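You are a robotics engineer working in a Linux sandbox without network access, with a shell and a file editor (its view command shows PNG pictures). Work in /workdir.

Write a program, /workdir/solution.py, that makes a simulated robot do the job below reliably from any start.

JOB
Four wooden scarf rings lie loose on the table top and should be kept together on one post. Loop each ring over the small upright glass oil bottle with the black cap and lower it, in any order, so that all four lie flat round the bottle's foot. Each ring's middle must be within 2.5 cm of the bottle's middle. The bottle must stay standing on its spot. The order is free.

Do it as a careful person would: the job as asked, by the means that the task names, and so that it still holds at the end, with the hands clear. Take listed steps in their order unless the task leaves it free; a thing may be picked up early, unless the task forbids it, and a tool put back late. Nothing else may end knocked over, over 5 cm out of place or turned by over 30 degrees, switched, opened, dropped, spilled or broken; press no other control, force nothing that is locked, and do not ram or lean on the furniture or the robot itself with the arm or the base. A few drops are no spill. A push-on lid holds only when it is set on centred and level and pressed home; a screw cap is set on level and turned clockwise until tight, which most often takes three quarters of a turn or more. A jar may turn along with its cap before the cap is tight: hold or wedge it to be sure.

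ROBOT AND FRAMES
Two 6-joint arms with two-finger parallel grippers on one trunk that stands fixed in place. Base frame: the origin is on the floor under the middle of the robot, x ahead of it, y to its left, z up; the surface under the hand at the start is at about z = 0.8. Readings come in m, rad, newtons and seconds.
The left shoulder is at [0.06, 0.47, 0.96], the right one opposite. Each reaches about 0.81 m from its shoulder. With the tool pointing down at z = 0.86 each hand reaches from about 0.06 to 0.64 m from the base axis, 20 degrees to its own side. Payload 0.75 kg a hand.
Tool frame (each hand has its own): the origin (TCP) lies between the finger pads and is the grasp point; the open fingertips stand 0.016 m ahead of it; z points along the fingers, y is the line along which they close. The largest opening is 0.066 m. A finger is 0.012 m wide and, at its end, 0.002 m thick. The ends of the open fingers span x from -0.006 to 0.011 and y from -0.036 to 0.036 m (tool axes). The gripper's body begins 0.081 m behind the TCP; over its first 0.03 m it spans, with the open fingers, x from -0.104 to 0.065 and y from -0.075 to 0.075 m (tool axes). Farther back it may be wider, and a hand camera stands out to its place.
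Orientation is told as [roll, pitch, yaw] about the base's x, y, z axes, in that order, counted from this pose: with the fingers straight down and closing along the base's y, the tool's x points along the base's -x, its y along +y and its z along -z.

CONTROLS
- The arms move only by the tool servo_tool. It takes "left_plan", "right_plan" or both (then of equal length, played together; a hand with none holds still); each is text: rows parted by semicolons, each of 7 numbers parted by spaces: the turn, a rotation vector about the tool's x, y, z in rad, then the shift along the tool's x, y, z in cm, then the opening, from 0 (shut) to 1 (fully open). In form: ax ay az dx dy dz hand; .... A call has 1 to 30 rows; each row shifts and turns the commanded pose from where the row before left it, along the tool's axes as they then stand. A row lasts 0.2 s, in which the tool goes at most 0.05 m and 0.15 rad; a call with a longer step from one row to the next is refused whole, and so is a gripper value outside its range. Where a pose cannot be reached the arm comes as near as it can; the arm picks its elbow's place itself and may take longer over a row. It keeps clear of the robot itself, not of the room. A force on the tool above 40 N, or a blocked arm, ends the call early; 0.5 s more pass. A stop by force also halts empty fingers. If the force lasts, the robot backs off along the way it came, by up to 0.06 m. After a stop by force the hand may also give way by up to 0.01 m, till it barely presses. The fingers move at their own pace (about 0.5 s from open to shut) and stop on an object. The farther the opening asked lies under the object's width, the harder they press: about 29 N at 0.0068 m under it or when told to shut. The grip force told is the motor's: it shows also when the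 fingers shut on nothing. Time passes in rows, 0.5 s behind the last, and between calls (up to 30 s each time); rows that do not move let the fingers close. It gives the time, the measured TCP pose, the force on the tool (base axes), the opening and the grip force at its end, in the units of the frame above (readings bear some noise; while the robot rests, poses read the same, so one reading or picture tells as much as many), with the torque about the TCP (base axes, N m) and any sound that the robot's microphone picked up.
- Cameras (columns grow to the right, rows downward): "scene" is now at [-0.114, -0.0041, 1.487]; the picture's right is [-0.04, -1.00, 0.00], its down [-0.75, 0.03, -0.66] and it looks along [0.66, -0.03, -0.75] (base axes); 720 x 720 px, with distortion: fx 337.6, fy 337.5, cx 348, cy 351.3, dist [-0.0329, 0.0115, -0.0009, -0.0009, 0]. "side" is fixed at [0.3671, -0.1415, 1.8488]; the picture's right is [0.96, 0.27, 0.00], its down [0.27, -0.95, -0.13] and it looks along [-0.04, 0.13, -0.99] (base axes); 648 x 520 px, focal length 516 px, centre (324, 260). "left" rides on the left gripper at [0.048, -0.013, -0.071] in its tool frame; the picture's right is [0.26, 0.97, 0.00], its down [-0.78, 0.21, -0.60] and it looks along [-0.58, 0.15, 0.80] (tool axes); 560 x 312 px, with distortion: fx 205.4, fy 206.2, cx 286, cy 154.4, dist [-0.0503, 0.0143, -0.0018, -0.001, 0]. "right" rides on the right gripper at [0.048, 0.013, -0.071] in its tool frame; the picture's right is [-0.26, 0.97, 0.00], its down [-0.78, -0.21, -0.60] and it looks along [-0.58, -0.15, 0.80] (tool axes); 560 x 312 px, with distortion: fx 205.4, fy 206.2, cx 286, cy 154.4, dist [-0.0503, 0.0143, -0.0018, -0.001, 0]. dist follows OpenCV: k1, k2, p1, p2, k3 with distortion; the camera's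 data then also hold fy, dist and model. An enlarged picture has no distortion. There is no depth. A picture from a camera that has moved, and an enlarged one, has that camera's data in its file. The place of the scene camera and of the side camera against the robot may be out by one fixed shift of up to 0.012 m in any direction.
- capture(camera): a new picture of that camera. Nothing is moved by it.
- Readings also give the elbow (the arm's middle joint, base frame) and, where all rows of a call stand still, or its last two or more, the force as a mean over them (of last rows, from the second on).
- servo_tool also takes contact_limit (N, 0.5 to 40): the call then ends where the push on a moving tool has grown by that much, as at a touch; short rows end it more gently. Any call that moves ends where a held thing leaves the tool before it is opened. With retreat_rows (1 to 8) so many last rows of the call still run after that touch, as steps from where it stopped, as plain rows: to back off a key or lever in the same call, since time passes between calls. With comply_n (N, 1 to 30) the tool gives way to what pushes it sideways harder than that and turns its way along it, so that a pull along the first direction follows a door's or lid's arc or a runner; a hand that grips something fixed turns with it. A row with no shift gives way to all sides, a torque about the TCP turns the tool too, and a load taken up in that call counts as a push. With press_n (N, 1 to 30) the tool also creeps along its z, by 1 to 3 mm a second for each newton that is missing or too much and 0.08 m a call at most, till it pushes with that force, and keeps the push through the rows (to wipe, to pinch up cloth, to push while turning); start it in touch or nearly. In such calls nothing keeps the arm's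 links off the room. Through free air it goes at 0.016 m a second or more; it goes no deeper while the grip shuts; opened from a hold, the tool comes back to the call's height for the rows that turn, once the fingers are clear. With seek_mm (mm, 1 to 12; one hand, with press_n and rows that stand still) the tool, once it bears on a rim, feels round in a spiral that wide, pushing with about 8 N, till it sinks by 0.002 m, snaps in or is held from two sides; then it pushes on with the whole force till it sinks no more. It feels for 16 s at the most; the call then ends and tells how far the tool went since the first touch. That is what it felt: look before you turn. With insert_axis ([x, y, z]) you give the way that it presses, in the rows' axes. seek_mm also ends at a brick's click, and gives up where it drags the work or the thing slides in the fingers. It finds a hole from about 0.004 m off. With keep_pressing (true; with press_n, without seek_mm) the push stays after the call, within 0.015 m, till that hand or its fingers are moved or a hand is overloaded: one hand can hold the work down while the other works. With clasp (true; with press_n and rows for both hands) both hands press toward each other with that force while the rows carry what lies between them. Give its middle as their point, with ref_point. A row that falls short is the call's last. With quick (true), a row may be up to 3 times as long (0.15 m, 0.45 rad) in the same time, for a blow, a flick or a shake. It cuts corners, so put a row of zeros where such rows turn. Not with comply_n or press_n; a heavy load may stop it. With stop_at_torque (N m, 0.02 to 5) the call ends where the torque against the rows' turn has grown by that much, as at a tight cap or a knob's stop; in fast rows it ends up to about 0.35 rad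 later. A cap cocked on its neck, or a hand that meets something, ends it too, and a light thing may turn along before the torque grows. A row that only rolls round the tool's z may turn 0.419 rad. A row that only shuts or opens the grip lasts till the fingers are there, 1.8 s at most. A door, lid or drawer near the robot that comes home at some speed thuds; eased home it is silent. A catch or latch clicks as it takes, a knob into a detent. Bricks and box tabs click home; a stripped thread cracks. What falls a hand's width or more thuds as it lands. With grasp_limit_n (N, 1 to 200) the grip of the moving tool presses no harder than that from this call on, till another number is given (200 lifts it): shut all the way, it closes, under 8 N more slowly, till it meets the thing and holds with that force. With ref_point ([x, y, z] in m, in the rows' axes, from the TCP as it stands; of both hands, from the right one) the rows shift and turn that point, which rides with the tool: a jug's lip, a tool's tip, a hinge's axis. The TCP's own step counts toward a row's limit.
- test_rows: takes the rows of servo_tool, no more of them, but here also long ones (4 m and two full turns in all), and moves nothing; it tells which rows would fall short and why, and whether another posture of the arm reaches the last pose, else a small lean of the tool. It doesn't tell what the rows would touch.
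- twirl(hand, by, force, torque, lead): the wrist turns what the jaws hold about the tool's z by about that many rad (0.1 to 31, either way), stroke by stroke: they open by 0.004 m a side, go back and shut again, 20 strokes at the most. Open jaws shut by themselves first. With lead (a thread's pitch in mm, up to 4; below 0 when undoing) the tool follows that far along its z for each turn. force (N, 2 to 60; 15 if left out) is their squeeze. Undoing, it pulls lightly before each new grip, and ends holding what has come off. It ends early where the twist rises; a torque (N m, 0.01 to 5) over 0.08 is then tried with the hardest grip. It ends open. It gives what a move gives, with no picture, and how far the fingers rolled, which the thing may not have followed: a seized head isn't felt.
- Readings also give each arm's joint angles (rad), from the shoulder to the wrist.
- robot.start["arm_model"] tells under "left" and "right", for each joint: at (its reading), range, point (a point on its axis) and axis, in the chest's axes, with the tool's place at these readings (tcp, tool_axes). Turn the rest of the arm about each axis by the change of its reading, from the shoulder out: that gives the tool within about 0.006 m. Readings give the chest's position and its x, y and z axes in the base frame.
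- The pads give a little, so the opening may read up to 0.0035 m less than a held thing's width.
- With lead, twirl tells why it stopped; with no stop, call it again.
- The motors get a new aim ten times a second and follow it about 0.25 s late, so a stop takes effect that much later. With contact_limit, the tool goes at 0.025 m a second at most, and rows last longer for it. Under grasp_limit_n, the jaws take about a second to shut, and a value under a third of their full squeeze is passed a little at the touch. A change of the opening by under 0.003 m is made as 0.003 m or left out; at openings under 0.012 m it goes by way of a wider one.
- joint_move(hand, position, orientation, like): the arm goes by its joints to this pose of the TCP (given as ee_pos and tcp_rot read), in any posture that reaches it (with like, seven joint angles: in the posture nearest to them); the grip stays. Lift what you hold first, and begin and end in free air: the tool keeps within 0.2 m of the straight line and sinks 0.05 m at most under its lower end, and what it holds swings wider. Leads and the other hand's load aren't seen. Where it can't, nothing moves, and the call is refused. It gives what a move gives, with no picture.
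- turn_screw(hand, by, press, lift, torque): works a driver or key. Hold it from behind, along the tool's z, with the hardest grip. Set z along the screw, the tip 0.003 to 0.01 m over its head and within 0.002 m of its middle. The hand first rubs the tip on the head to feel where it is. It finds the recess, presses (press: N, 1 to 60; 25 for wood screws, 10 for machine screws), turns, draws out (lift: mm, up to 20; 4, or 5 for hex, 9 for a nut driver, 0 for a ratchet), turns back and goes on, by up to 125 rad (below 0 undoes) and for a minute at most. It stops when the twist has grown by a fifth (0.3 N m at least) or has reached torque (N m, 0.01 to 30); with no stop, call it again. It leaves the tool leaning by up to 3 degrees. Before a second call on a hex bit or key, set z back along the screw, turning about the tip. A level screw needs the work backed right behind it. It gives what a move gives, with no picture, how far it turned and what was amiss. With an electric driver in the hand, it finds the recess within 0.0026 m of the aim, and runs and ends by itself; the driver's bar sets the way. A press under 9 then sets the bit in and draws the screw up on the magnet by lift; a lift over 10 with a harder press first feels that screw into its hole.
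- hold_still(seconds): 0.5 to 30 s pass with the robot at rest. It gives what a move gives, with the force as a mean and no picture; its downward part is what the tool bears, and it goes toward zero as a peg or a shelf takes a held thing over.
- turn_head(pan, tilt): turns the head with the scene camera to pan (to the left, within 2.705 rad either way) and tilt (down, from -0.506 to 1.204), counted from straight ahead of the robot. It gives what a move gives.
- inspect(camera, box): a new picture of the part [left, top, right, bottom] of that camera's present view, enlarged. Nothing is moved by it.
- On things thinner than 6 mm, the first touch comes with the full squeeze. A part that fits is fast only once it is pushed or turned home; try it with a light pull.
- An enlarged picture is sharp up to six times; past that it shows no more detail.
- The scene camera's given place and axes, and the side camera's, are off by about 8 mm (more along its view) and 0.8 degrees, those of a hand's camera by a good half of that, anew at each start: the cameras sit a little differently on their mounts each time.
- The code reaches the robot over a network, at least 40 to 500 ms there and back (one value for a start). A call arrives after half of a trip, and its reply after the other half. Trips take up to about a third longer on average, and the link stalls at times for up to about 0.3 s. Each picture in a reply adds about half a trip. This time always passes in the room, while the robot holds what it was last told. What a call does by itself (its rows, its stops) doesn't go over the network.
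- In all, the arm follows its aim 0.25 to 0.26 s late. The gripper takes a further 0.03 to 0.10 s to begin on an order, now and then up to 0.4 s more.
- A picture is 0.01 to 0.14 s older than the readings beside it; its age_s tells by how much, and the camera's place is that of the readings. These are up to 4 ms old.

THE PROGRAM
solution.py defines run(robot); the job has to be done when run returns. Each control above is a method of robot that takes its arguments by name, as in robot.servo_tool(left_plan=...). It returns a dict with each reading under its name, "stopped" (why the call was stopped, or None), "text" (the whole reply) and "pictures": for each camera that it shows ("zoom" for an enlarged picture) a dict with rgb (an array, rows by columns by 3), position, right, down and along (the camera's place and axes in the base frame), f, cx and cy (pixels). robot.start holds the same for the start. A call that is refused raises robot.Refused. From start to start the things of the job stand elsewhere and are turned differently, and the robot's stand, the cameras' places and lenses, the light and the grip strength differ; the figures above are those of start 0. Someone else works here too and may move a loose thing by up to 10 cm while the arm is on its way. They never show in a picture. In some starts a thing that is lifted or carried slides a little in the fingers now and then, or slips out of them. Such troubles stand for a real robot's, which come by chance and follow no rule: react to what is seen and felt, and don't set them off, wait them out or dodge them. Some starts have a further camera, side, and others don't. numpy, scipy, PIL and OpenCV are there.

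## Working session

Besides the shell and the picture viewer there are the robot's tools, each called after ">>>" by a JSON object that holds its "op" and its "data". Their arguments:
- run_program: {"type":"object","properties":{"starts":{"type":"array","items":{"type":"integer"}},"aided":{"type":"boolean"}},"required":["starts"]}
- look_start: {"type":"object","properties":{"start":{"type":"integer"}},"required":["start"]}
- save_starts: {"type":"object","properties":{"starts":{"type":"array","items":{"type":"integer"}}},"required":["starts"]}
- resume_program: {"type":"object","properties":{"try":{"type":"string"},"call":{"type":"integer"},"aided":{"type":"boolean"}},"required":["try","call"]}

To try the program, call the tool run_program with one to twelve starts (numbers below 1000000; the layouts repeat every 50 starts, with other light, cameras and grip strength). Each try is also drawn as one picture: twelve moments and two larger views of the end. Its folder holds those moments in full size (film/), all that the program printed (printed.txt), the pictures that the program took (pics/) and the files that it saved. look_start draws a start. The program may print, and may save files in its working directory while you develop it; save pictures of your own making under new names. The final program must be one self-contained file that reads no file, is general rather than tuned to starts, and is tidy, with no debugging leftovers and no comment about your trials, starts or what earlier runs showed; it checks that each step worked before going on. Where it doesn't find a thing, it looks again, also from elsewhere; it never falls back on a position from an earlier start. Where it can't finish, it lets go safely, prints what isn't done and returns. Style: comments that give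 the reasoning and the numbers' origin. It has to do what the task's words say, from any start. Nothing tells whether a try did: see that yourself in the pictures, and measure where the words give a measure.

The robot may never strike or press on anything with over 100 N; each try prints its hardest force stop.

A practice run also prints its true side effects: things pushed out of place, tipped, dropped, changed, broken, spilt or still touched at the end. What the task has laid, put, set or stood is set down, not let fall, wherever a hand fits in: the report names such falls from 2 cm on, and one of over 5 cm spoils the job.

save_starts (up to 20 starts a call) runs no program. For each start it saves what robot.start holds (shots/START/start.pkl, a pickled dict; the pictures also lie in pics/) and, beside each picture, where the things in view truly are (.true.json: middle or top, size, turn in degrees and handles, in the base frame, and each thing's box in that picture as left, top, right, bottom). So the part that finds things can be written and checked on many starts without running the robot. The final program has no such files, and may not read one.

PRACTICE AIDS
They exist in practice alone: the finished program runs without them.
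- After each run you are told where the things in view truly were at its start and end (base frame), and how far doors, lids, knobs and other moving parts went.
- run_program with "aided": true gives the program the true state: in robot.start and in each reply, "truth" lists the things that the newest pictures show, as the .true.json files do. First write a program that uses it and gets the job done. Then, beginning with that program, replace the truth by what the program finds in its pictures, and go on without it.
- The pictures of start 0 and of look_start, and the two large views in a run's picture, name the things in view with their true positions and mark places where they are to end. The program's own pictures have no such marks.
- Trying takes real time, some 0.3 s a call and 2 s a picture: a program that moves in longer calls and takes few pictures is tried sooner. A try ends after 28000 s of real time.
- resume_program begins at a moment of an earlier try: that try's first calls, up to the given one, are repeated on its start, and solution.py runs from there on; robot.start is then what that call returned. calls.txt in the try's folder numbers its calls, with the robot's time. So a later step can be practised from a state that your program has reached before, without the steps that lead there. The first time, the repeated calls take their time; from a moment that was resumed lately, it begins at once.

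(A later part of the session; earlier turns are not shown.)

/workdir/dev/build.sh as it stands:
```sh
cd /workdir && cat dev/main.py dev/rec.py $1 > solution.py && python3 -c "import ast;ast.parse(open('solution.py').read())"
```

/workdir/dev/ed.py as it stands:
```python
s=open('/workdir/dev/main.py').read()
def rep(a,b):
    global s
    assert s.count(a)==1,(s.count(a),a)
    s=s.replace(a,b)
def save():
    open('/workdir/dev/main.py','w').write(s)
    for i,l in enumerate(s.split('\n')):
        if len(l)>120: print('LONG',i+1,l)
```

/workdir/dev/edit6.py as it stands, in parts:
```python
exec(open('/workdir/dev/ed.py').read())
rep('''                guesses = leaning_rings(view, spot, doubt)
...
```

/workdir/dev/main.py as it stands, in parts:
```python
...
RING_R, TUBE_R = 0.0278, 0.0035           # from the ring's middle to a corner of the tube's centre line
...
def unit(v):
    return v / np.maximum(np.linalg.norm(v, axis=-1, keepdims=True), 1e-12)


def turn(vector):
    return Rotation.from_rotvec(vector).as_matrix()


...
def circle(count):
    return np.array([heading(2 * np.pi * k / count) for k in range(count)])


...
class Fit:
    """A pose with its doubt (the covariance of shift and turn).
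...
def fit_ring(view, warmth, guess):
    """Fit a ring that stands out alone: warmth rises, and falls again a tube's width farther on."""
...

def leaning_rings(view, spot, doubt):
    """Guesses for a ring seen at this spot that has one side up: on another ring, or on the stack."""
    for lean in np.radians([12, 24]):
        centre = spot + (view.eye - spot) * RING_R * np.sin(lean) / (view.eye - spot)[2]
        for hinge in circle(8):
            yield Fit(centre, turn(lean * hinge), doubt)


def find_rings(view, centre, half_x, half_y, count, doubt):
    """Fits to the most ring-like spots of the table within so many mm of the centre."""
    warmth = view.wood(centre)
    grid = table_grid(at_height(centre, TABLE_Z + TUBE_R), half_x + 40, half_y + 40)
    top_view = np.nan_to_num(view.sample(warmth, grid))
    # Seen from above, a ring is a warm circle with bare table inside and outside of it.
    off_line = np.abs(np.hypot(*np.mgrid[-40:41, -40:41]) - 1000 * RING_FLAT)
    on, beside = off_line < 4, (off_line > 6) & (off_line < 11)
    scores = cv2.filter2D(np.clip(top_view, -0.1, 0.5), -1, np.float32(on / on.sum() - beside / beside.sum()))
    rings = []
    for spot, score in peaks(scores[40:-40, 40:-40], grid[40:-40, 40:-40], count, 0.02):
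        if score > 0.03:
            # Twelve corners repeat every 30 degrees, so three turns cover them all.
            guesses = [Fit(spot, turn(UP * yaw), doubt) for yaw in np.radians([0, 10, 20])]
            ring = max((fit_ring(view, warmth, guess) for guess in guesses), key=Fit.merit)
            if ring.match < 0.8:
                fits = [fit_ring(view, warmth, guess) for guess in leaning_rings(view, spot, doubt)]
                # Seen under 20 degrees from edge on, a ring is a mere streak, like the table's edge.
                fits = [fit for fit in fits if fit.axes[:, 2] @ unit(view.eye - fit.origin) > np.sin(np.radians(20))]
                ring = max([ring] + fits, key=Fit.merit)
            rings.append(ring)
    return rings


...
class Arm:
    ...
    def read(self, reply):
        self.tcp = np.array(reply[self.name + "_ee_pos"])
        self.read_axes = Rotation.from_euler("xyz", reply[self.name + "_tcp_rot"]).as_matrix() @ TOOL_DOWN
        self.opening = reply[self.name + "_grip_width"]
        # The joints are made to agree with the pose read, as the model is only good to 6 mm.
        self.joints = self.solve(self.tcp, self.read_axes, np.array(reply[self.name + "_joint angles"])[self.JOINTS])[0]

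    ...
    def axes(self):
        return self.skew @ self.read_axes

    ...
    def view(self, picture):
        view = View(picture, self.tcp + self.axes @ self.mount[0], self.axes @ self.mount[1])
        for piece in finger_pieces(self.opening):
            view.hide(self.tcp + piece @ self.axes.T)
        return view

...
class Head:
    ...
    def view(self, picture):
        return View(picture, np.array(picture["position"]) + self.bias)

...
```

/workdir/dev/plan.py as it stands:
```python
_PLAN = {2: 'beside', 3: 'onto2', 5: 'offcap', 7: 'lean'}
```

```bash
cd /workdir; cat > dev/edit7.py <<'E'
exec(open('/workdir/dev/ed.py').read())
rep('''                fits = [fit_ring(view, warmth, guess) for guess in leaning_rings(view, spot, doubt)]
                # Seen under 20 degrees from edge on, a ring is a mere streak, like the table's edge.
                fits = [fit for fit in fits if fit.axes[:, 2] @ unit(view.eye - fit.origin) > np.sin(np.radians(20))]
                ring = max([ring] + fits, key=Fit.merit)
''','''                ring = max([ring, *leaning_rings(view, warmth, spot, doubt)], key=Fit.merit)
''')
rep('''def leaning_rings(view, spot, doubt):
    """Guesses for a ring seen at this spot that has one side up: on another ring, or on the stack."""
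    for lean in np.radians([12, 24]):
        centre = spot + (view.eye - spot) * RING_R * np.sin(lean) / (view.eye - spot)[2]
        for hinge in circle(8):
            yield Fit(centre, turn(lean * hinge), doubt)
''','''def leaning_rings(view, warmth, spot, doubt):
    """Fits to a ring at this spot that has one side up, on another ring or on the stack.

    Among so many guesses one half fits almost anything, so only clear matches count. Nor does a ring
    count that is under 20 degrees from edge on: that is a mere streak, like the table's edge.
    """
    back = view.eye - spot
    for lean in np.radians([12, 24]):
        for hinge in circle(8):
            fit = fit_ring(view, warmth, Fit(spot + back * RING_R * np.sin(lean) / back[2], turn(lean * hinge), doubt))
            if fit.match > 0.6 and fit.axes[:, 2] @ unit(back) > np.sin(np.radians(20)):
                yield fit
''')
save()
E
python3 dev/edit7.py; python3 dev/h10.py | head -32; python3 dev/h9.py | cut -c15-
```

```text
495 380
[[ 0.58  0.39  1.    5.09  0.69 -0.52]
 [ 0.59  0.37  1.    5.74  0.73 -0.46]
 [ 0.57  0.36  1.    5.75  0.73 -0.46]
 [ 0.47  0.36  1.    5.47  0.73 -0.46]
 [ 0.47  0.36  1.    5.8   0.73 -0.46]
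 [ 0.48  0.35  1.    5.92  0.69 -0.52]
 [ 0.58  0.35  1.    5.07  0.73 -0.46]
 [ 0.57  0.34  1.    5.63  0.73 -0.46]
 [ 0.49  0.34  1.    1.16  0.73 -0.51]
 [ 0.48  0.34  1.    3.53  0.69 -0.52]
 [ 0.48  0.33  1.    3.84  0.68 -0.52]
 [ 0.52  0.33  1.    4.1   0.65 -0.45]]
[[ 0.01  0.32  1.    2.61  0.49 -0.03]
 [ 0.01  0.35  1.    6.16  0.49  0.07]
 [ 0.01  0.41  1.    2.56  0.48  0.07]
 [ 0.01  0.43  1.    1.67  0.49 -0.15]
 [ 0.01  0.45  1.    2.    0.49 -0.15]
 [ 0.01  0.45  1.    2.64  0.48  0.01]
 [ 0.01  0.46  1.    2.13  0.49 -0.15]
 [ 0.01  0.46  1.    1.97  0.49 -0.15]
 [ 0.01  0.46  1.    1.97  0.49 -0.15]
 [ 0.01  0.46  1.    1.96  0.49 -0.15]
 [ 0.01  0.46  1.    2.08  0.49 -0.15]
 [ 0.01  0.46  1.    1.69  0.49  0.07]
 [ 0.01  0.47  1.    2.16  0.49 -0.15]
 [ 0.01  0.47  1.    1.6   0.49 -0.15]
 [ 0.01  0.48  1.    3.02  0.49  0.01]
 [ 0.01  0.49  1.    4.29  0.43  0.02]
 [ 0.    0.5   1.    1.36  0.4  -0.12]
 [ 0.    0.5   1.    1.19  0.4  -0.12]
 [ 0.    0.5   1.    1.4   0.4  -0.12]
s/015_start21', 0, [(18, (0.44)), (4, (0.29)), (36, (0.12)), (47, (0.11))])
s/015_start22', (0.14), [(18, (0.48)), (3, (0.33)), (37, (0.13)), (44, (0.19))])
s/015_start23', (0.15), [(2, (0.33)), (17, (0.48)), (38, (0.13)), (39, (0.13))])
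s/015_start24', (0.13), [(18, (0.49)), (4, (0.26)), (37, (0.13)), (37, (0.12))])
s/015_start25', (0.09), [(16, (0.54)), (4, (0.36)), (39, (0.12)), (46, (0.12))])
s/015_start26', (0.04), [(19, (0.51)), (2, (0.34)), (36, (0.14)), (43, (0.16))])
s/015_start27', (0.12), [(21, (0.5)), (3, (0.36)), (39, (0.13)), (35, (0.16))])
s/015_start28', (0.11), [(18, (0.45)), (4, (0.41)), (43, (0.13)), (37, (0.15))])
s/015_start29', (0.12), [(19, (0.52)), (2, (0.35)), (37, (0.12)), (39, (0.11))])
s/015_start30', (0.12), [(18, (0.49)), (4, (0.34)), (37, (0.15)), (42, (0.14))])
s/015_start31', (0.03), [(19, (0.45)), (4, (0.34)), (36, (0.14)), (40, (0.11))])
s/015_start32', (0.04), [(16, (0.49)), (3, (0.33)), (37, (0.15)), (43, (0.13))])
s/016_start33', (0.11), [(21, (0.47)), (4, (0.32)), (35, (0.13)), (43, (0.13))])
s/016_start34', (0.04), [(17, (0.57)), (3, (0.4)), (37, (0.13)), (44, (0.14))])
s/016_start35', (0.1), [(17, (0.47)), (1, (0.39)), (38, (0.15)), (37, (0.13))])
s/019_start34', (0.0), [(15, (0.61)), (6, (0.33)), (39, (0.11)), (41, (0.11))])
s/019_start51', (0.15), [(3, (0.26)), (19, (0.41)), (38, (0.1)), (36, (0.14))])
s/019_start59', (0.0), [(14, (0.6)), (2, (0.35)), (39, (0.11)), (48, (0.1))])
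s/019_start62', (0.15), [(19, (0.49)), (6, (0.37)), (35, (0.1)), (42, (0.13))])
s/019_start73', (0.09), [(17, (0.47)), (2, (0.38)), (38, (0.13)), (47, (0.1))])
s/019_start79', (0.12), [(3, (0.42)), (19, (0.53)), (38, (0.1)), (36, (0.12))])
s/020_start36', (0.14), [(22, (0.45)), (3, (0.42)), (33, (0.11)), (41, (0.11))])
s/020_start37', (0.1), [(24, (0.47)), (10, (0.38)), (32, (0.12)), (30, (0.11))])
s/021_start38', (0.16), [(15, (0.46)), (1, (0.37)), (39, (0.16)), (40, (0.17))])
s/021_start39', (0.1), [(17, (0.48)), (1, (0.4)), (40, (0.14)), (39, (0.14))])
s/021_start52', (0.0), [(17, (0.44)), (2, (0.31)), (37, (0.14)), (51, (0.07))])
```

```bash
cd /workdir; sh dev/build.sh "dev/inj_drop.py dev/plan.py"
```

```text
(no output)
```

>>> {"op": "run_program", "data": {"starts": [38,39], "aided": true}}

```text
start 38: the program ran to its end; ended at 380 s after 325 calls; force stops 0; side effects: none; picture: runs/029_start38/film.png
truly, at the start (base frame, m): wooden scarf ring middle [0.364, 0.194, 0.803], turned -102.0 degrees; sorting table top [0.805, 0.375, 0.8], turned -90.0 degrees; wooden scarf ring middle [0.493, -0.152, 0.803], turned -130.0 degrees; wooden scarf ring middle [0.288, -0.129, 0.803], turned 81.0 degrees; wooden scarf ring middle [0.257, 0.155, 0.803], turned -175.0 degrees; lid middle [0.475, -0.03, 0.874], turned -90.0 degrees; oil dropper bottle middle [0.475, -0.03, 0.84], turned -90.0 degrees; right table drawer middle [0.388, -0.162, 0.676], slid to 0.0 (shut 0.0, open 0.3); middle table drawer middle [0.389, 0.375, 0.676], slid to 0.0 (shut 0.0, open 0.3)
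truly, at the end (base frame, m): wooden scarf ring middle [0.474, -0.03, 0.81], turned -100.0 degrees; sorting table top [0.805, 0.375, 0.8], turned -90.0 degrees; wooden scarf ring middle [0.476, -0.029, 0.824], turned -69.0 degrees; wooden scarf ring middle [0.478, -0.029, 0.817], turned -151.0 degrees; wooden scarf ring middle [0.475, -0.031, 0.803], turned -161.0 degrees; middle table drawer middle [0.389, 0.375, 0.676], slid to 0.0 (shut 0.0, open 0.3); square scarf middle [0.718, 0.59, 0.814], its own corners [[0.471, 0.833, 0.814], [0.477, 0.352, 0.814], [0.963, 0.343, 0.815], [0.965, 0.838, 0.814]], 97% lying open; pressing mat middle [0.717, 0.59, 0.806], turned -90.0 degrees
truly, parts that move: right table drawer slides from 0 (shut) to 300 (open) mm: 0 at the start, 0 to 0 on the way, 0 at the end; middle table drawer slides from 0 (shut) to 300 (open) mm: 0 at the start, 0 to 0 on the way, 0 at the end
INJECTED beside [([0.428, 0.022, 0.803], 0), ([0.493, -0.152, 0.803], 0), ([0.288, -0.129, 0.803], 0), ([0.475, -0.031, 0.803], 0), ([0.475, -0.03, 0.84], 0)]
Starting afresh: the ring slipped out of the fingers
INJECTED onto2 [([0.428, 0.022, 0.803], 0), ([0.493, -0.152, 0.803], 0), ([0.482, -0.162, 0.809], 12), ([0.475, -0.031, 0.803], 0), ([0.475, -0.03, 0.84], 0)]
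Starting afresh: the ring slipped out of the fingers
INJECTED offcap [([0.474, -0.03, 0.81], 0), ([0.496, -0.151, 0.803], 0), ([0.44, -0.07, 0.811], 165), ([0.475, -0.031, 0.803], 0), ([0.475, -0.03, 0.84], 0)]
Starting afresh: the ring slipped out of the fingers
INJECTED lean [([0.474, -0.03, 0.81], 0), ([0.441, -0.069, 0.814], 23), ([0.477, -0.029, 0.817], 180), ([0.475, -0.031, 0.803], 0), ([0.475, -0.03, 0.84], 0)]
Starting afresh: the ring slipped out of the fingers
Starting afresh: the ring hangs askew in the fingers
END [([0.474, -0.03, 0.81], 0), ([0.476, -0.029, 0.824], 0), ([0.478, -0.029, 0.817], 180), ([0.475, -0.031, 0.803], 0)]
Done: the four rings lie flat round the foot of the standing bottle.

start 39: the program ran to its end; ended at 457 s after 396 calls; force stops 1, the hardest at 40 N; side effects: none; picture: runs/029_start39/film.png
truly, at the start (base frame, m): wooden scarf ring middle [0.443, 0.169, 0.803], turned 132.0 degrees; sorting table top [0.805, 0.475, 0.8], turned -90.0 degrees; wooden scarf ring middle [0.405, -0.274, 0.803], turned 51.0 degrees; wooden scarf ring middle [0.409, -0.116, 0.803], turned -166.0 degrees; wooden scarf ring middle [0.316, 0.31, 0.803], turned -144.0 degrees; lid middle [0.475, 0.07, 0.874], turned -90.0 degrees; oil dropper bottle middle [0.475, 0.07, 0.84], turned -90.0 degrees
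truly, at the end (base frame, m): wooden scarf ring middle [0.481, 0.08, 0.817], turned -169.0 degrees; sorting table top [0.805, 0.475, 0.8], turned -90.0 degrees; wooden scarf ring middle [0.479, 0.077, 0.825], turned 4.0 degrees; wooden scarf ring middle [0.48, 0.081, 0.81], turned -178.0 degrees; wooden scarf ring middle [0.478, 0.072, 0.803], turned -153.0 degrees; lid middle [0.48, 0.077, 0.874], turned -84.0 degrees
INJECTED beside [([0.443, 0.169, 0.803], 0), ([0.432, 0.024, 0.803], 0), ([0.409, -0.116, 0.803], 0), ([0.476, 0.069, 0.803], 0), ([0.475, 0.07, 0.84], 0)]
Starting afresh: the ring slipped out of the fingers
INJECTED onto2 [([0.419, 0.032, 0.809], 13), ([0.432, 0.024, 0.803], 0), ([0.409, -0.116, 0.803], 0), ([0.476, 0.069, 0.803], 0), ([0.475, 0.07, 0.84], 0)]
Starting afresh: the ring slipped out of the fingers
INJECTED offcap [([0.444, 0.035, 0.812], 12), ([0.434, 0.027, 0.803], 0), ([0.478, 0.074, 0.81], 0), ([0.477, 0.07, 0.803], 0), ([0.476, 0.071, 0.84], 0)]
Starting afresh: the ring slipped out of the fingers
Starting afresh: the fingers did not shut on the ring
INJECTED lean [([0.48, 0.078, 0.817], 0), ([0.452, 0.039, 0.814], 24), ([0.48, 0.08, 0.81], 0), ([0.478, 0.072, 0.803], 0), ([0.48, 0.077, 0.84], 0)]
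Starting afresh: the ring slipped out of the fingers
Starting afresh: the ring hangs askew in the fingers
END [([0.481, 0.08, 0.817], 3), ([0.479, 0.077, 0.825], 2), ([0.48, 0.081, 0.81], 3), ([0.478, 0.072, 0.803], 0)]
Done: the four rings lie flat round the foot of the standing bottle.
```

```bash
cd /workdir; python3 dev/h7.py 'runs/02[789]*'; grep -nE "survey|40 N|== ring|INJ|grip" runs/029_start39/full.txt | cut -c1-170
```

```text
run n hand elbow errz errin off_before top_after dbottle dsurvey gripy heldz
028_start39 2 R [ 1.   5.1  1.8 -2.2  3.8  0.7  0.8 -4.   4.6]
029_start39 2 R [ 1.   0.2  0.2 -1.8  3.4  1.2  1.1 -0.3  4.1]
029_start39 3 R [ 0.9  0.5  0.9 -1.8 -0.1  4.5  7.1  1.1 -6.4]
28
1 8 errz [-1.2 -0.2  0.7] off before [-2.4 -1.2 -0.7] after [-1.7 -0.6  0.9  1.1] dbottle [-0.   0.5  1.1  1.2]
2 8 errz [0.1 0.3 3.8] off before [-2.1 -1.7 -1. ] after [-3.7 -1.8  3.7  3.8] dbottle [0.  0.3 1.1 1.2]
3 7 errz [-1.3  0.4  1. ] off before [-2.9 -1.8 -1.1] after [-0.7  0.2  0.7  0.7] dbottle [0.2 0.6 3.6 4.5]
4 5 errz [-4.7 -1.6  0.7] off before [-1.8 -1.3 -0.1] after [-3.5 -2.6  0.2  0.7] dbottle [-0.2  0.2  0.5  0.6]
13:  survey [0.4708 0.0651 0.8002] [[0.394, -0.279, 0.804], [0.312, 0.308, 0.804], [0.4, -0.121, 0.804], [0.438, 0.165, 0.804]] stacked 0 [0. 0. 0.] 0.0
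30: == ring [0.319 0.316 0.804] left True -45
45:  grip 0.0 0.0062 [ 0.4 -0.5  0.7] [-6.9, 3.5, 4.4]
70:  grip 0.012 0.0123 [-0.   0.8  0.4] [3.7, -3.9, 4.9]
87:  survey [0.4772 0.0723 0.8002] [[0.4, -0.271, 0.804], [0.444, 0.173, 0.804], [0.407, -0.114, 0.804]] stacked 1 [0.1 0.2 0. ] 0.1
88: == ring [ 0.4   -0.271  0.804] right True 45
103:  grip 0.0 0.0059 [-1.   1.7  1.4] [-12.5, -6.8, 5.0]
109:INJECTED beside [([0.443, 0.169, 0.803], 0), ([0.432, 0.024, 0.803], 0), ([0.409, -0.116, 0.803], 0), ([0.476, 0.069, 0.803], 0), ([0.475, 0.07, 0.84], 0)]
122:  survey [0.4779 0.0724 0.8001] [[0.444, 0.173, 0.804], [0.406, -0.114, 0.804], [0.431, 0.027, 0.804]] stacked 1 [0.1 0.2 0. ] 0.1
123: == ring [0.444 0.173 0.804] left True -45
138:  grip 0.0 0.0056 [ 0.3 -0.6  1. ] [-11.4, 8.3, 4.5]
144:  grip 0.014 0.0134 [1.  0.7 1.2] [-1.8, 3.6, 4.2]
147:  grip 0.0 0.0 [-1.2 -1.  -2.1] [-0.3, -0.5, -6.0]
148:INJECTED onto2 [([0.419, 0.032, 0.809], 13), ([0.432, 0.024, 0.803], 0), ([0.409, -0.116, 0.803], 0), ([0.476, 0.069, 0.803], 0), ([0.475, 0.07, 0.84], 0)]
160:  survey [0.4778 0.0724 0.8001] [[0.407, -0.114, 0.804], [0.431, 0.026, 0.804]] stacked 1 [0.1 0.2 0. ] 0.1
161: == ring [ 0.407 -0.114  0.804] right True 45
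176:  grip 0.0 0.0062 [1.1 1.2 1. ] [-8.3, -6.7, 4.9]
201:  grip 0.012 0.012 [-0.4 -0.3  1.2] [1.5, 1.8, 5.7]
234:  survey [0.4782 0.0735 0.8002] [[0.436, 0.031, 0.804]] stacked 2 [2.  2.8 0. ] 2.6
235: == ring [0.436 0.031 0.804] right True 45
247:  grip 0.0 0.0064 [ 1.   2.4 -0.6] [-10.8, -14.8, 6.3]
253:INJECTED offcap [([0.444, 0.035, 0.812], 12), ([0.434, 0.027, 0.803], 0), ([0.478, 0.074, 0.81], 0), ([0.477, 0.07, 0.803], 0), ([0.476, 0.071, 0.84], 0)]
266:  survey [0.4783 0.0735 0.8002] [[0.434, 0.029, 0.804]] stacked 2 [2.  2.8 0. ] 2.6
267: == ring [0.434 0.029 0.804] left True 15
279:  grip 0.0 0.0 [-1.1  0.3  2.2] [-0.6, 1.5, 3.9]
280:  grip 0.018 0.0179 [-0.4 -0.1  0.5] [1.5, -2.9, 4.2]
294:  survey [0.4782 0.0736 0.8002] [[0.427, 0.034, 0.804], [0.458, 0.029, 0.809]] stacked 2 [2.  2.8 0. ] 2.6
295: == ring [0.427 0.034 0.804] right True 45
307:  grip 0.0 0.0053 [0.1 0.3 1.7] [-17.1, -23.6, 4.0]
311:    294.8 right to [0.4648 0.0554 0.9215] err [-11.2 -11.6   3.4] [ -2.2   5.8 -13.8] q [ 0.93  0.89  0.6  -0.08  1.29  1.82] F [-11.9, -16.7, -5.2] w 0.0053 stopped 
332:  grip 0.012 0.0123 [ 0.4  1.1 -0.4] [-17.9, -23.8, 1.5]
349:  survey [0.4822 0.0795 0.8003] [[0.427, 0.033, 0.804]] stacked 3 [-0.9  0.6  0. ] 3.9
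350: == ring [0.427 0.033 0.804] right True 45
365:  grip 0.0 0.0062 [0.2 1.1 1. ] [-11.0, -13.5, 5.8]
371:  grip 0.014 0.014 [-0.8 -1.3  1.2] [-2.8, -3.9, 4.3]
374:  grip 0.0 0.0 [-0.   2.4 -1.9] [4.0, 6.4, -6.1]
375:INJECTED lean [([0.48, 0.078, 0.817], 0), ([0.452, 0.039, 0.814], 24), ([0.48, 0.08, 0.81], 0), ([0.478, 0.072, 0.803], 0), ([0.48, 0.077, 0.84], 0)]
387:  survey [0.4821 0.0795 0.8003] [[0.451, 0.041, 0.815]] stacked 3 [-0.9  0.6  0. ] 3.9
388: == ring [0.451 0.041 0.815] left True 15
400:  grip 0.0 0.0059 [ 0.2 -0.2  1.3] [-14.3, 18.3, 5.3]
417:  grip 0.018 0.0174 [ 0.3 -3.2 -1. ] [-3.0, 7.7, 6.6]
430:  survey [0.4822 0.0794 0.8003] [[0.308, -0.006, 0.804]] stacked 3 [-0.9  0.6  0. ] 3.9
431: == ring [ 0.308 -0.006  0.804] right True 75
446:  grip 0.0 0.0059 [0.3 0.3 0.8] [-5.0, -8.7, 5.2]
471:  grip 0.012 0.0118 [ 0.2 -0.2  0.2] [-6.3, -8.1, 4.2]
488:  survey [0.4822 0.0795 0.8003] [] stacked 4 [-2.2 -0.6  0. ] 1.4
```

```bash
cd /workdir; sed -n 295,338p runs/029_start39/full.txt | cut -c1-190; awk '/== ring/{c++} c==2||c==3||c==4||c==5' runs/028_start39/full.txt | grep -v "  rings" | grep -B22 -A6 "grip 0.012" | cut -c1-190
```

```text
 == ring [0.427 0.034 0.804] right True 45
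    274.9 right to [0.4079 0.0147 0.918 ] err [ 2.  -3.7 -7.7] [-1.5 -0.4 -0.3] q [ 0.97  0.75  0.88 -0.09  1.3   1.74] F [-17.8, -25.1, -5.2] w 0.0179 
    view 45
  rings [0.4281 0.0304 0.805 ] t1 m0.78 s1.00; [0.4564 0.0265 0.8121] t11 m0.68 s0.79
    277.8 right to [0.4234 0.022  0.8708] err [ 0.3  1.2 -0.6] [0.2 0.3 0.5] q [ 1.    0.94  0.67 -0.22  1.39  2.42] F [-18.8, -29.7, -3.5] w 0.0179 
    view 46
    279.7 right to [0.4236 0.0228 0.8381] err [-0.7  0.9  0.9] [-0.1 -0.2 -0.1] q [ 1.01  0.96  0.73 -0.24  1.32  2.5 ] F [3.4, 6.3, 5.9] w 0.0179 
    view 47
    281.4 right to [0.4275 0.0236 0.8231] err [ 0.9 -1.3 -0.5] [-0.1  0.1 -0. ] q [ 1.    0.99  0.72 -0.23  1.3   2.49] F [-16.7, -25.2, 2.1] w 0.0179 
    view 48
    283.2 right to [0.4298 0.0236 0.8144] err [-0.1 -0.1 -0.7] [-0.1 -0.  -0. ] q [ 1.    1.02  0.71 -0.24  1.29  2.5 ] F [-17.4, -27.4, 1.5] w 0.0179 
  touch [ 2.4  1.3 11.2] [-17.4, -27.4, 1.5] [-13.4, -18.2, 7.5] 288.2
  grip 0.0 0.0053 [0.1 0.3 1.7] [-17.1, -23.6, 4.0]
    292.1 right to [0.4345 0.0264 0.9215] err [-2.8 -5.3 -4.6] [-0.2  0.7 -0.2] q [ 0.99  1.05  0.3  -0.22  1.66  2.42] F [-11.8, -17.3, -1.4] w 0.0053 
    view 49
  held 0.0053 [ 0.1 25.4 -6.8] [ 2.4  0.9 -0.7] [-1.7 -2.8  4. ] 0.98 0.38
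    294.8 right to [0.4648 0.0554 0.9215] err [-11.2 -11.6   3.4] [ -2.2   5.8 -13.8] q [ 0.93  0.89  0.6  -0.08  1.29  1.82] F [-11.9, -16.7, -5.2] w 0.0053 stopped in row 9 (right hand): t
    view 50
  held 0.0053 [ 0.  25.7 -6.7] [-0.1  0.2  0.1] [-1.   0.4  0.5] 0.94 0.38
  bottle [0.4777 0.0703 0.7993] 0.82 0.49 ring off [ -7.  -13.8 141.3]
    296.8 right to [0.4649 0.0536 0.8938] err [-1.6  0.2 -1.2] [-0.2 -0.2 -0.3] q [ 0.91  0.86  0.81 -0.02  1.02  1.54] F [22.3, 29.3, 0.2] w 0.0053 
    view 51
  held 0.0053 [ 0.3 25.4 -6.9] [ 0.2 -0.2 -0.3] [0.3 1.3 0.9] 0.96 0.38
  bottle [0.4773 0.0699 0.7986] 0.82 0.38 ring off [ -2.5  -0.7 111.9]
    299.0 right to [0.4649 0.0534 0.8632] err [ 0.7  0.5 -0.7] [-0.1  0.3  0.2] q [ 0.91  0.88  0.85 -0.    0.94  1.53] F [4.4, 5.6, 6.6] w 0.0053 
    view 52
  held 0.0053 [ 0.4 24.6 -5.7] [ 0.1 -0.8  1.2] [-1.7  4.1 -0.8] 0.81 0.38
  bottle [0.4768 0.0703 0.7989] 0.74 0.45 ring off [ 0.1 -1.  80.2]
    300.8 right to [0.4646 0.0538 0.8374] err [-0.2 -0.3 -0.2] [ 0.2 -0.1  0.2] q [ 0.91  0.9   0.91 -0.01  0.86  1.53] F [4.8, 3.4, 5.5] w 0.0053 
    view 53
  held 0.0053 [ 0.6 24.6 -5.7] [ 0.2 -0.   0.1] [-0.5  1.4 -0.3] 0.73 0.4
  bottle [0.4768 0.0703 0.7989] 0.89 0.09 ring off [-1.3 -1.4 54.9]
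    302.5 right to [0.4656 0.0548 0.8254] err [-0.3 -1.2 -0.3] [ 0.  -0.2  0.1] q [ 0.91  0.92  0.92 -0.01  0.83  1.53] F [-15.9, -21.6, 2.4] w 0.0053 
    view 54
  held 0.0053 [ 0.5 24.8 -6.4] [-0.1  0.2 -0.8] [-1.4 -0.8 -0.2] 0.74 0.4
  bottle [0.477  0.0706 0.7992] 0.76 0.14 ring off [-0.7 -1.7 43.3]
    304.1 right to [0.4658 0.0552 0.8167] err [0.6 0.7 0.5] [-0.1  0.   0.2] q [ 0.91  0.94  0.89 -0.01  0.84  1.53] F [-18.4, -24.1, 2.1] w 0.0053 
  grip 0.012 0.0123 [ 0.4  1.1 -0.4] [-17.9, -23.8, 1.5]
    307.4 right to [0.458  0.0455 0.8445] err [-2.1 -1.6 -0.3] [-0.2  0.1 -0.2] q [ 0.91  0.84  1.   -0.01  0.84  1.54] F [20.2, 25.2, -3.9] w 0.0123 
    309.3 right to [0.4559 0.0439 0.918 ] err [ 0.6 -0.1  0.5] [ 0.1 -0.2 -0.1] q [ 0.91  0.78  0.87 -0.01  1.03  1.54] F [-1.8, -2.8, -9.3] w 0.0123 
    311.2 right to [0.4381 0.0035 0.925 ] err [ 1.   0.7 -0.5] [-0.1  0.  -0.1] q [ 0.89  0.59  1.18 -0.    0.9   1.52] F [16.1, 20.8, 1.1] w 0.0123 
    view 55
  bottle [0.4787 0.075  0.8001] 0.83 0.95 ring off 
  top [-0.9  0.6 16.3] 3.5 0.8 0.69
  held 0.0062 [-0.8 25.4  4.4] [-1.5  2.4 -0.5] [-0.   0.2 -1.9] 0.99 0.42
    171.7 right to [0.4603 0.0514 0.9215] err [-0.1  0.1 -0.7] [-0.8 -0.1  0.3] q [ 0.92  0.84  0.74 -0.03  1.11  1.54] F [-20.5, -28.3, -6.2] w 0.0059 
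    view 30
  held 0.0059 [-0.5 25.   5.5] [ 0.3 -0.4  1. ] [-2.5  2.2 -1.1] 0.99 0.42
  bottle [0.4767 0.0694 0.7989] 0.81 0.62 ring off [ -1.1   1.4 128.6]
    173.8 right to [0.4604 0.049  0.8934] err [ 0.2 -0.8  1.8] [ 0.  -0.4 -0.2] q [ 0.91  0.82  0.87 -0.02  0.99  1.55] F [21.0, 28.1, 0.8] w 0.0059 
    view 31
  held 0.0059 [-0.5 25.1  5.3] [ 0.   0.1 -0.2] [-0.8 -0.2 -0.5] 0.99 0.42
  bottle [0.4766 0.0693 0.7989] 0.71 0.53 ring off [ -0.5  -1.9 103.5]
    175.9 right to [0.4602 0.0489 0.8635] err [ 0.8  0.2 -0.4] [ 0.4  0.1 -0.2] q [ 0.91  0.85  0.92 -0.01  0.91  1.54] F [4.1, 4.7, 7.5] w 0.0059 
    view 32
  held 0.0059 [-0.4 24.7  4.9] [ 0.1 -0.4 -0.4] [-0.7  0.6 -0.5] 0.78 0.42
  bottle [0.4762 0.0695 0.7989] 0.68 0.38 ring off [-0.  -1.7 71.7]
    177.8 right to [0.4603 0.0494 0.8374] err [-0.1  0.9 -0.4] [-0.   0.4 -0. ] q [ 0.91  0.89  0.93 -0.01  0.87  1.54] F [4.1, 4.7, 6.1] w 0.0059 
    view 33
  held 0.0059 [-0.3 24.7  4.6] [ 0.1 -0.  -0.3] [-0.7 -0.1 -0.6] 0.81 0.42
  bottle [0.4761 0.0694 0.7988] 0.59 0.19 ring off [-1.  -0.3 45.6]
    179.5 right to [0.4592 0.0494 0.8183] err [-0.3  0.4  0.2] [ 0.1 -0.1  0.4] q [ 0.91  0.9   0.97 -0.01  0.81  1.54] F [3.6, 3.5, 4.6] w 0.0059 
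    view 34
  held 0.0059 [ 0.1 24.6  4.6] [ 0.4 -0.2  0. ] [0.5 2.9 2.8] 0.75 0.44
  bottle [0.4761 0.0694 0.7988] 0.81 0.11 ring off [-2.9 -0.5 27.2]
    181.2 right to [0.4596 0.0493 0.8093] err [0.8 1.6 5.1] [ 0.5 -0.6 -0.2] q [ 0.91  0.91  0.98 -0.02  0.78  1.55] F [5.1, 3.8, 7.4] w 0.0059 
  grip 0.012 0.0118 [ 0.4 -4.   4.5] [-2.6, -3.2, 2.8]
    184.7 right to [0.4505 0.0387 0.835 ] err [-1.1 -2.   0.3] [-0.6  0.4 -0. ] q [ 0.91  0.82  1.07 -0.02  0.8   1.56] F [5.2, 5.0, -6.5] w 0.0118 
    186.7 right to [0.4494 0.0367 0.918 ] err [ 0.8 -0.4 -0.1] [-0.1 -0.2 -0.3] q [ 0.91  0.74  0.94 -0.03  1.01  1.56] F [-1.3, -2.5, -8.5] w 0.0118 
    188.6 right to [0.4372 0.0024 0.925 ] err [-0.8  1.4  0.3] [ 0.4 -0.   0.4] q [0.89 0.58 1.2  0.01 0.9  1.51] F [12.7, 17.0, -1.3] w 0.0118 
    view 35
  bottle [0.4761 0.0703 0.7997] 0.84 0.97 ring off 
  top [2.1 3.2 9. ] 2.3 0.92 0.75
```

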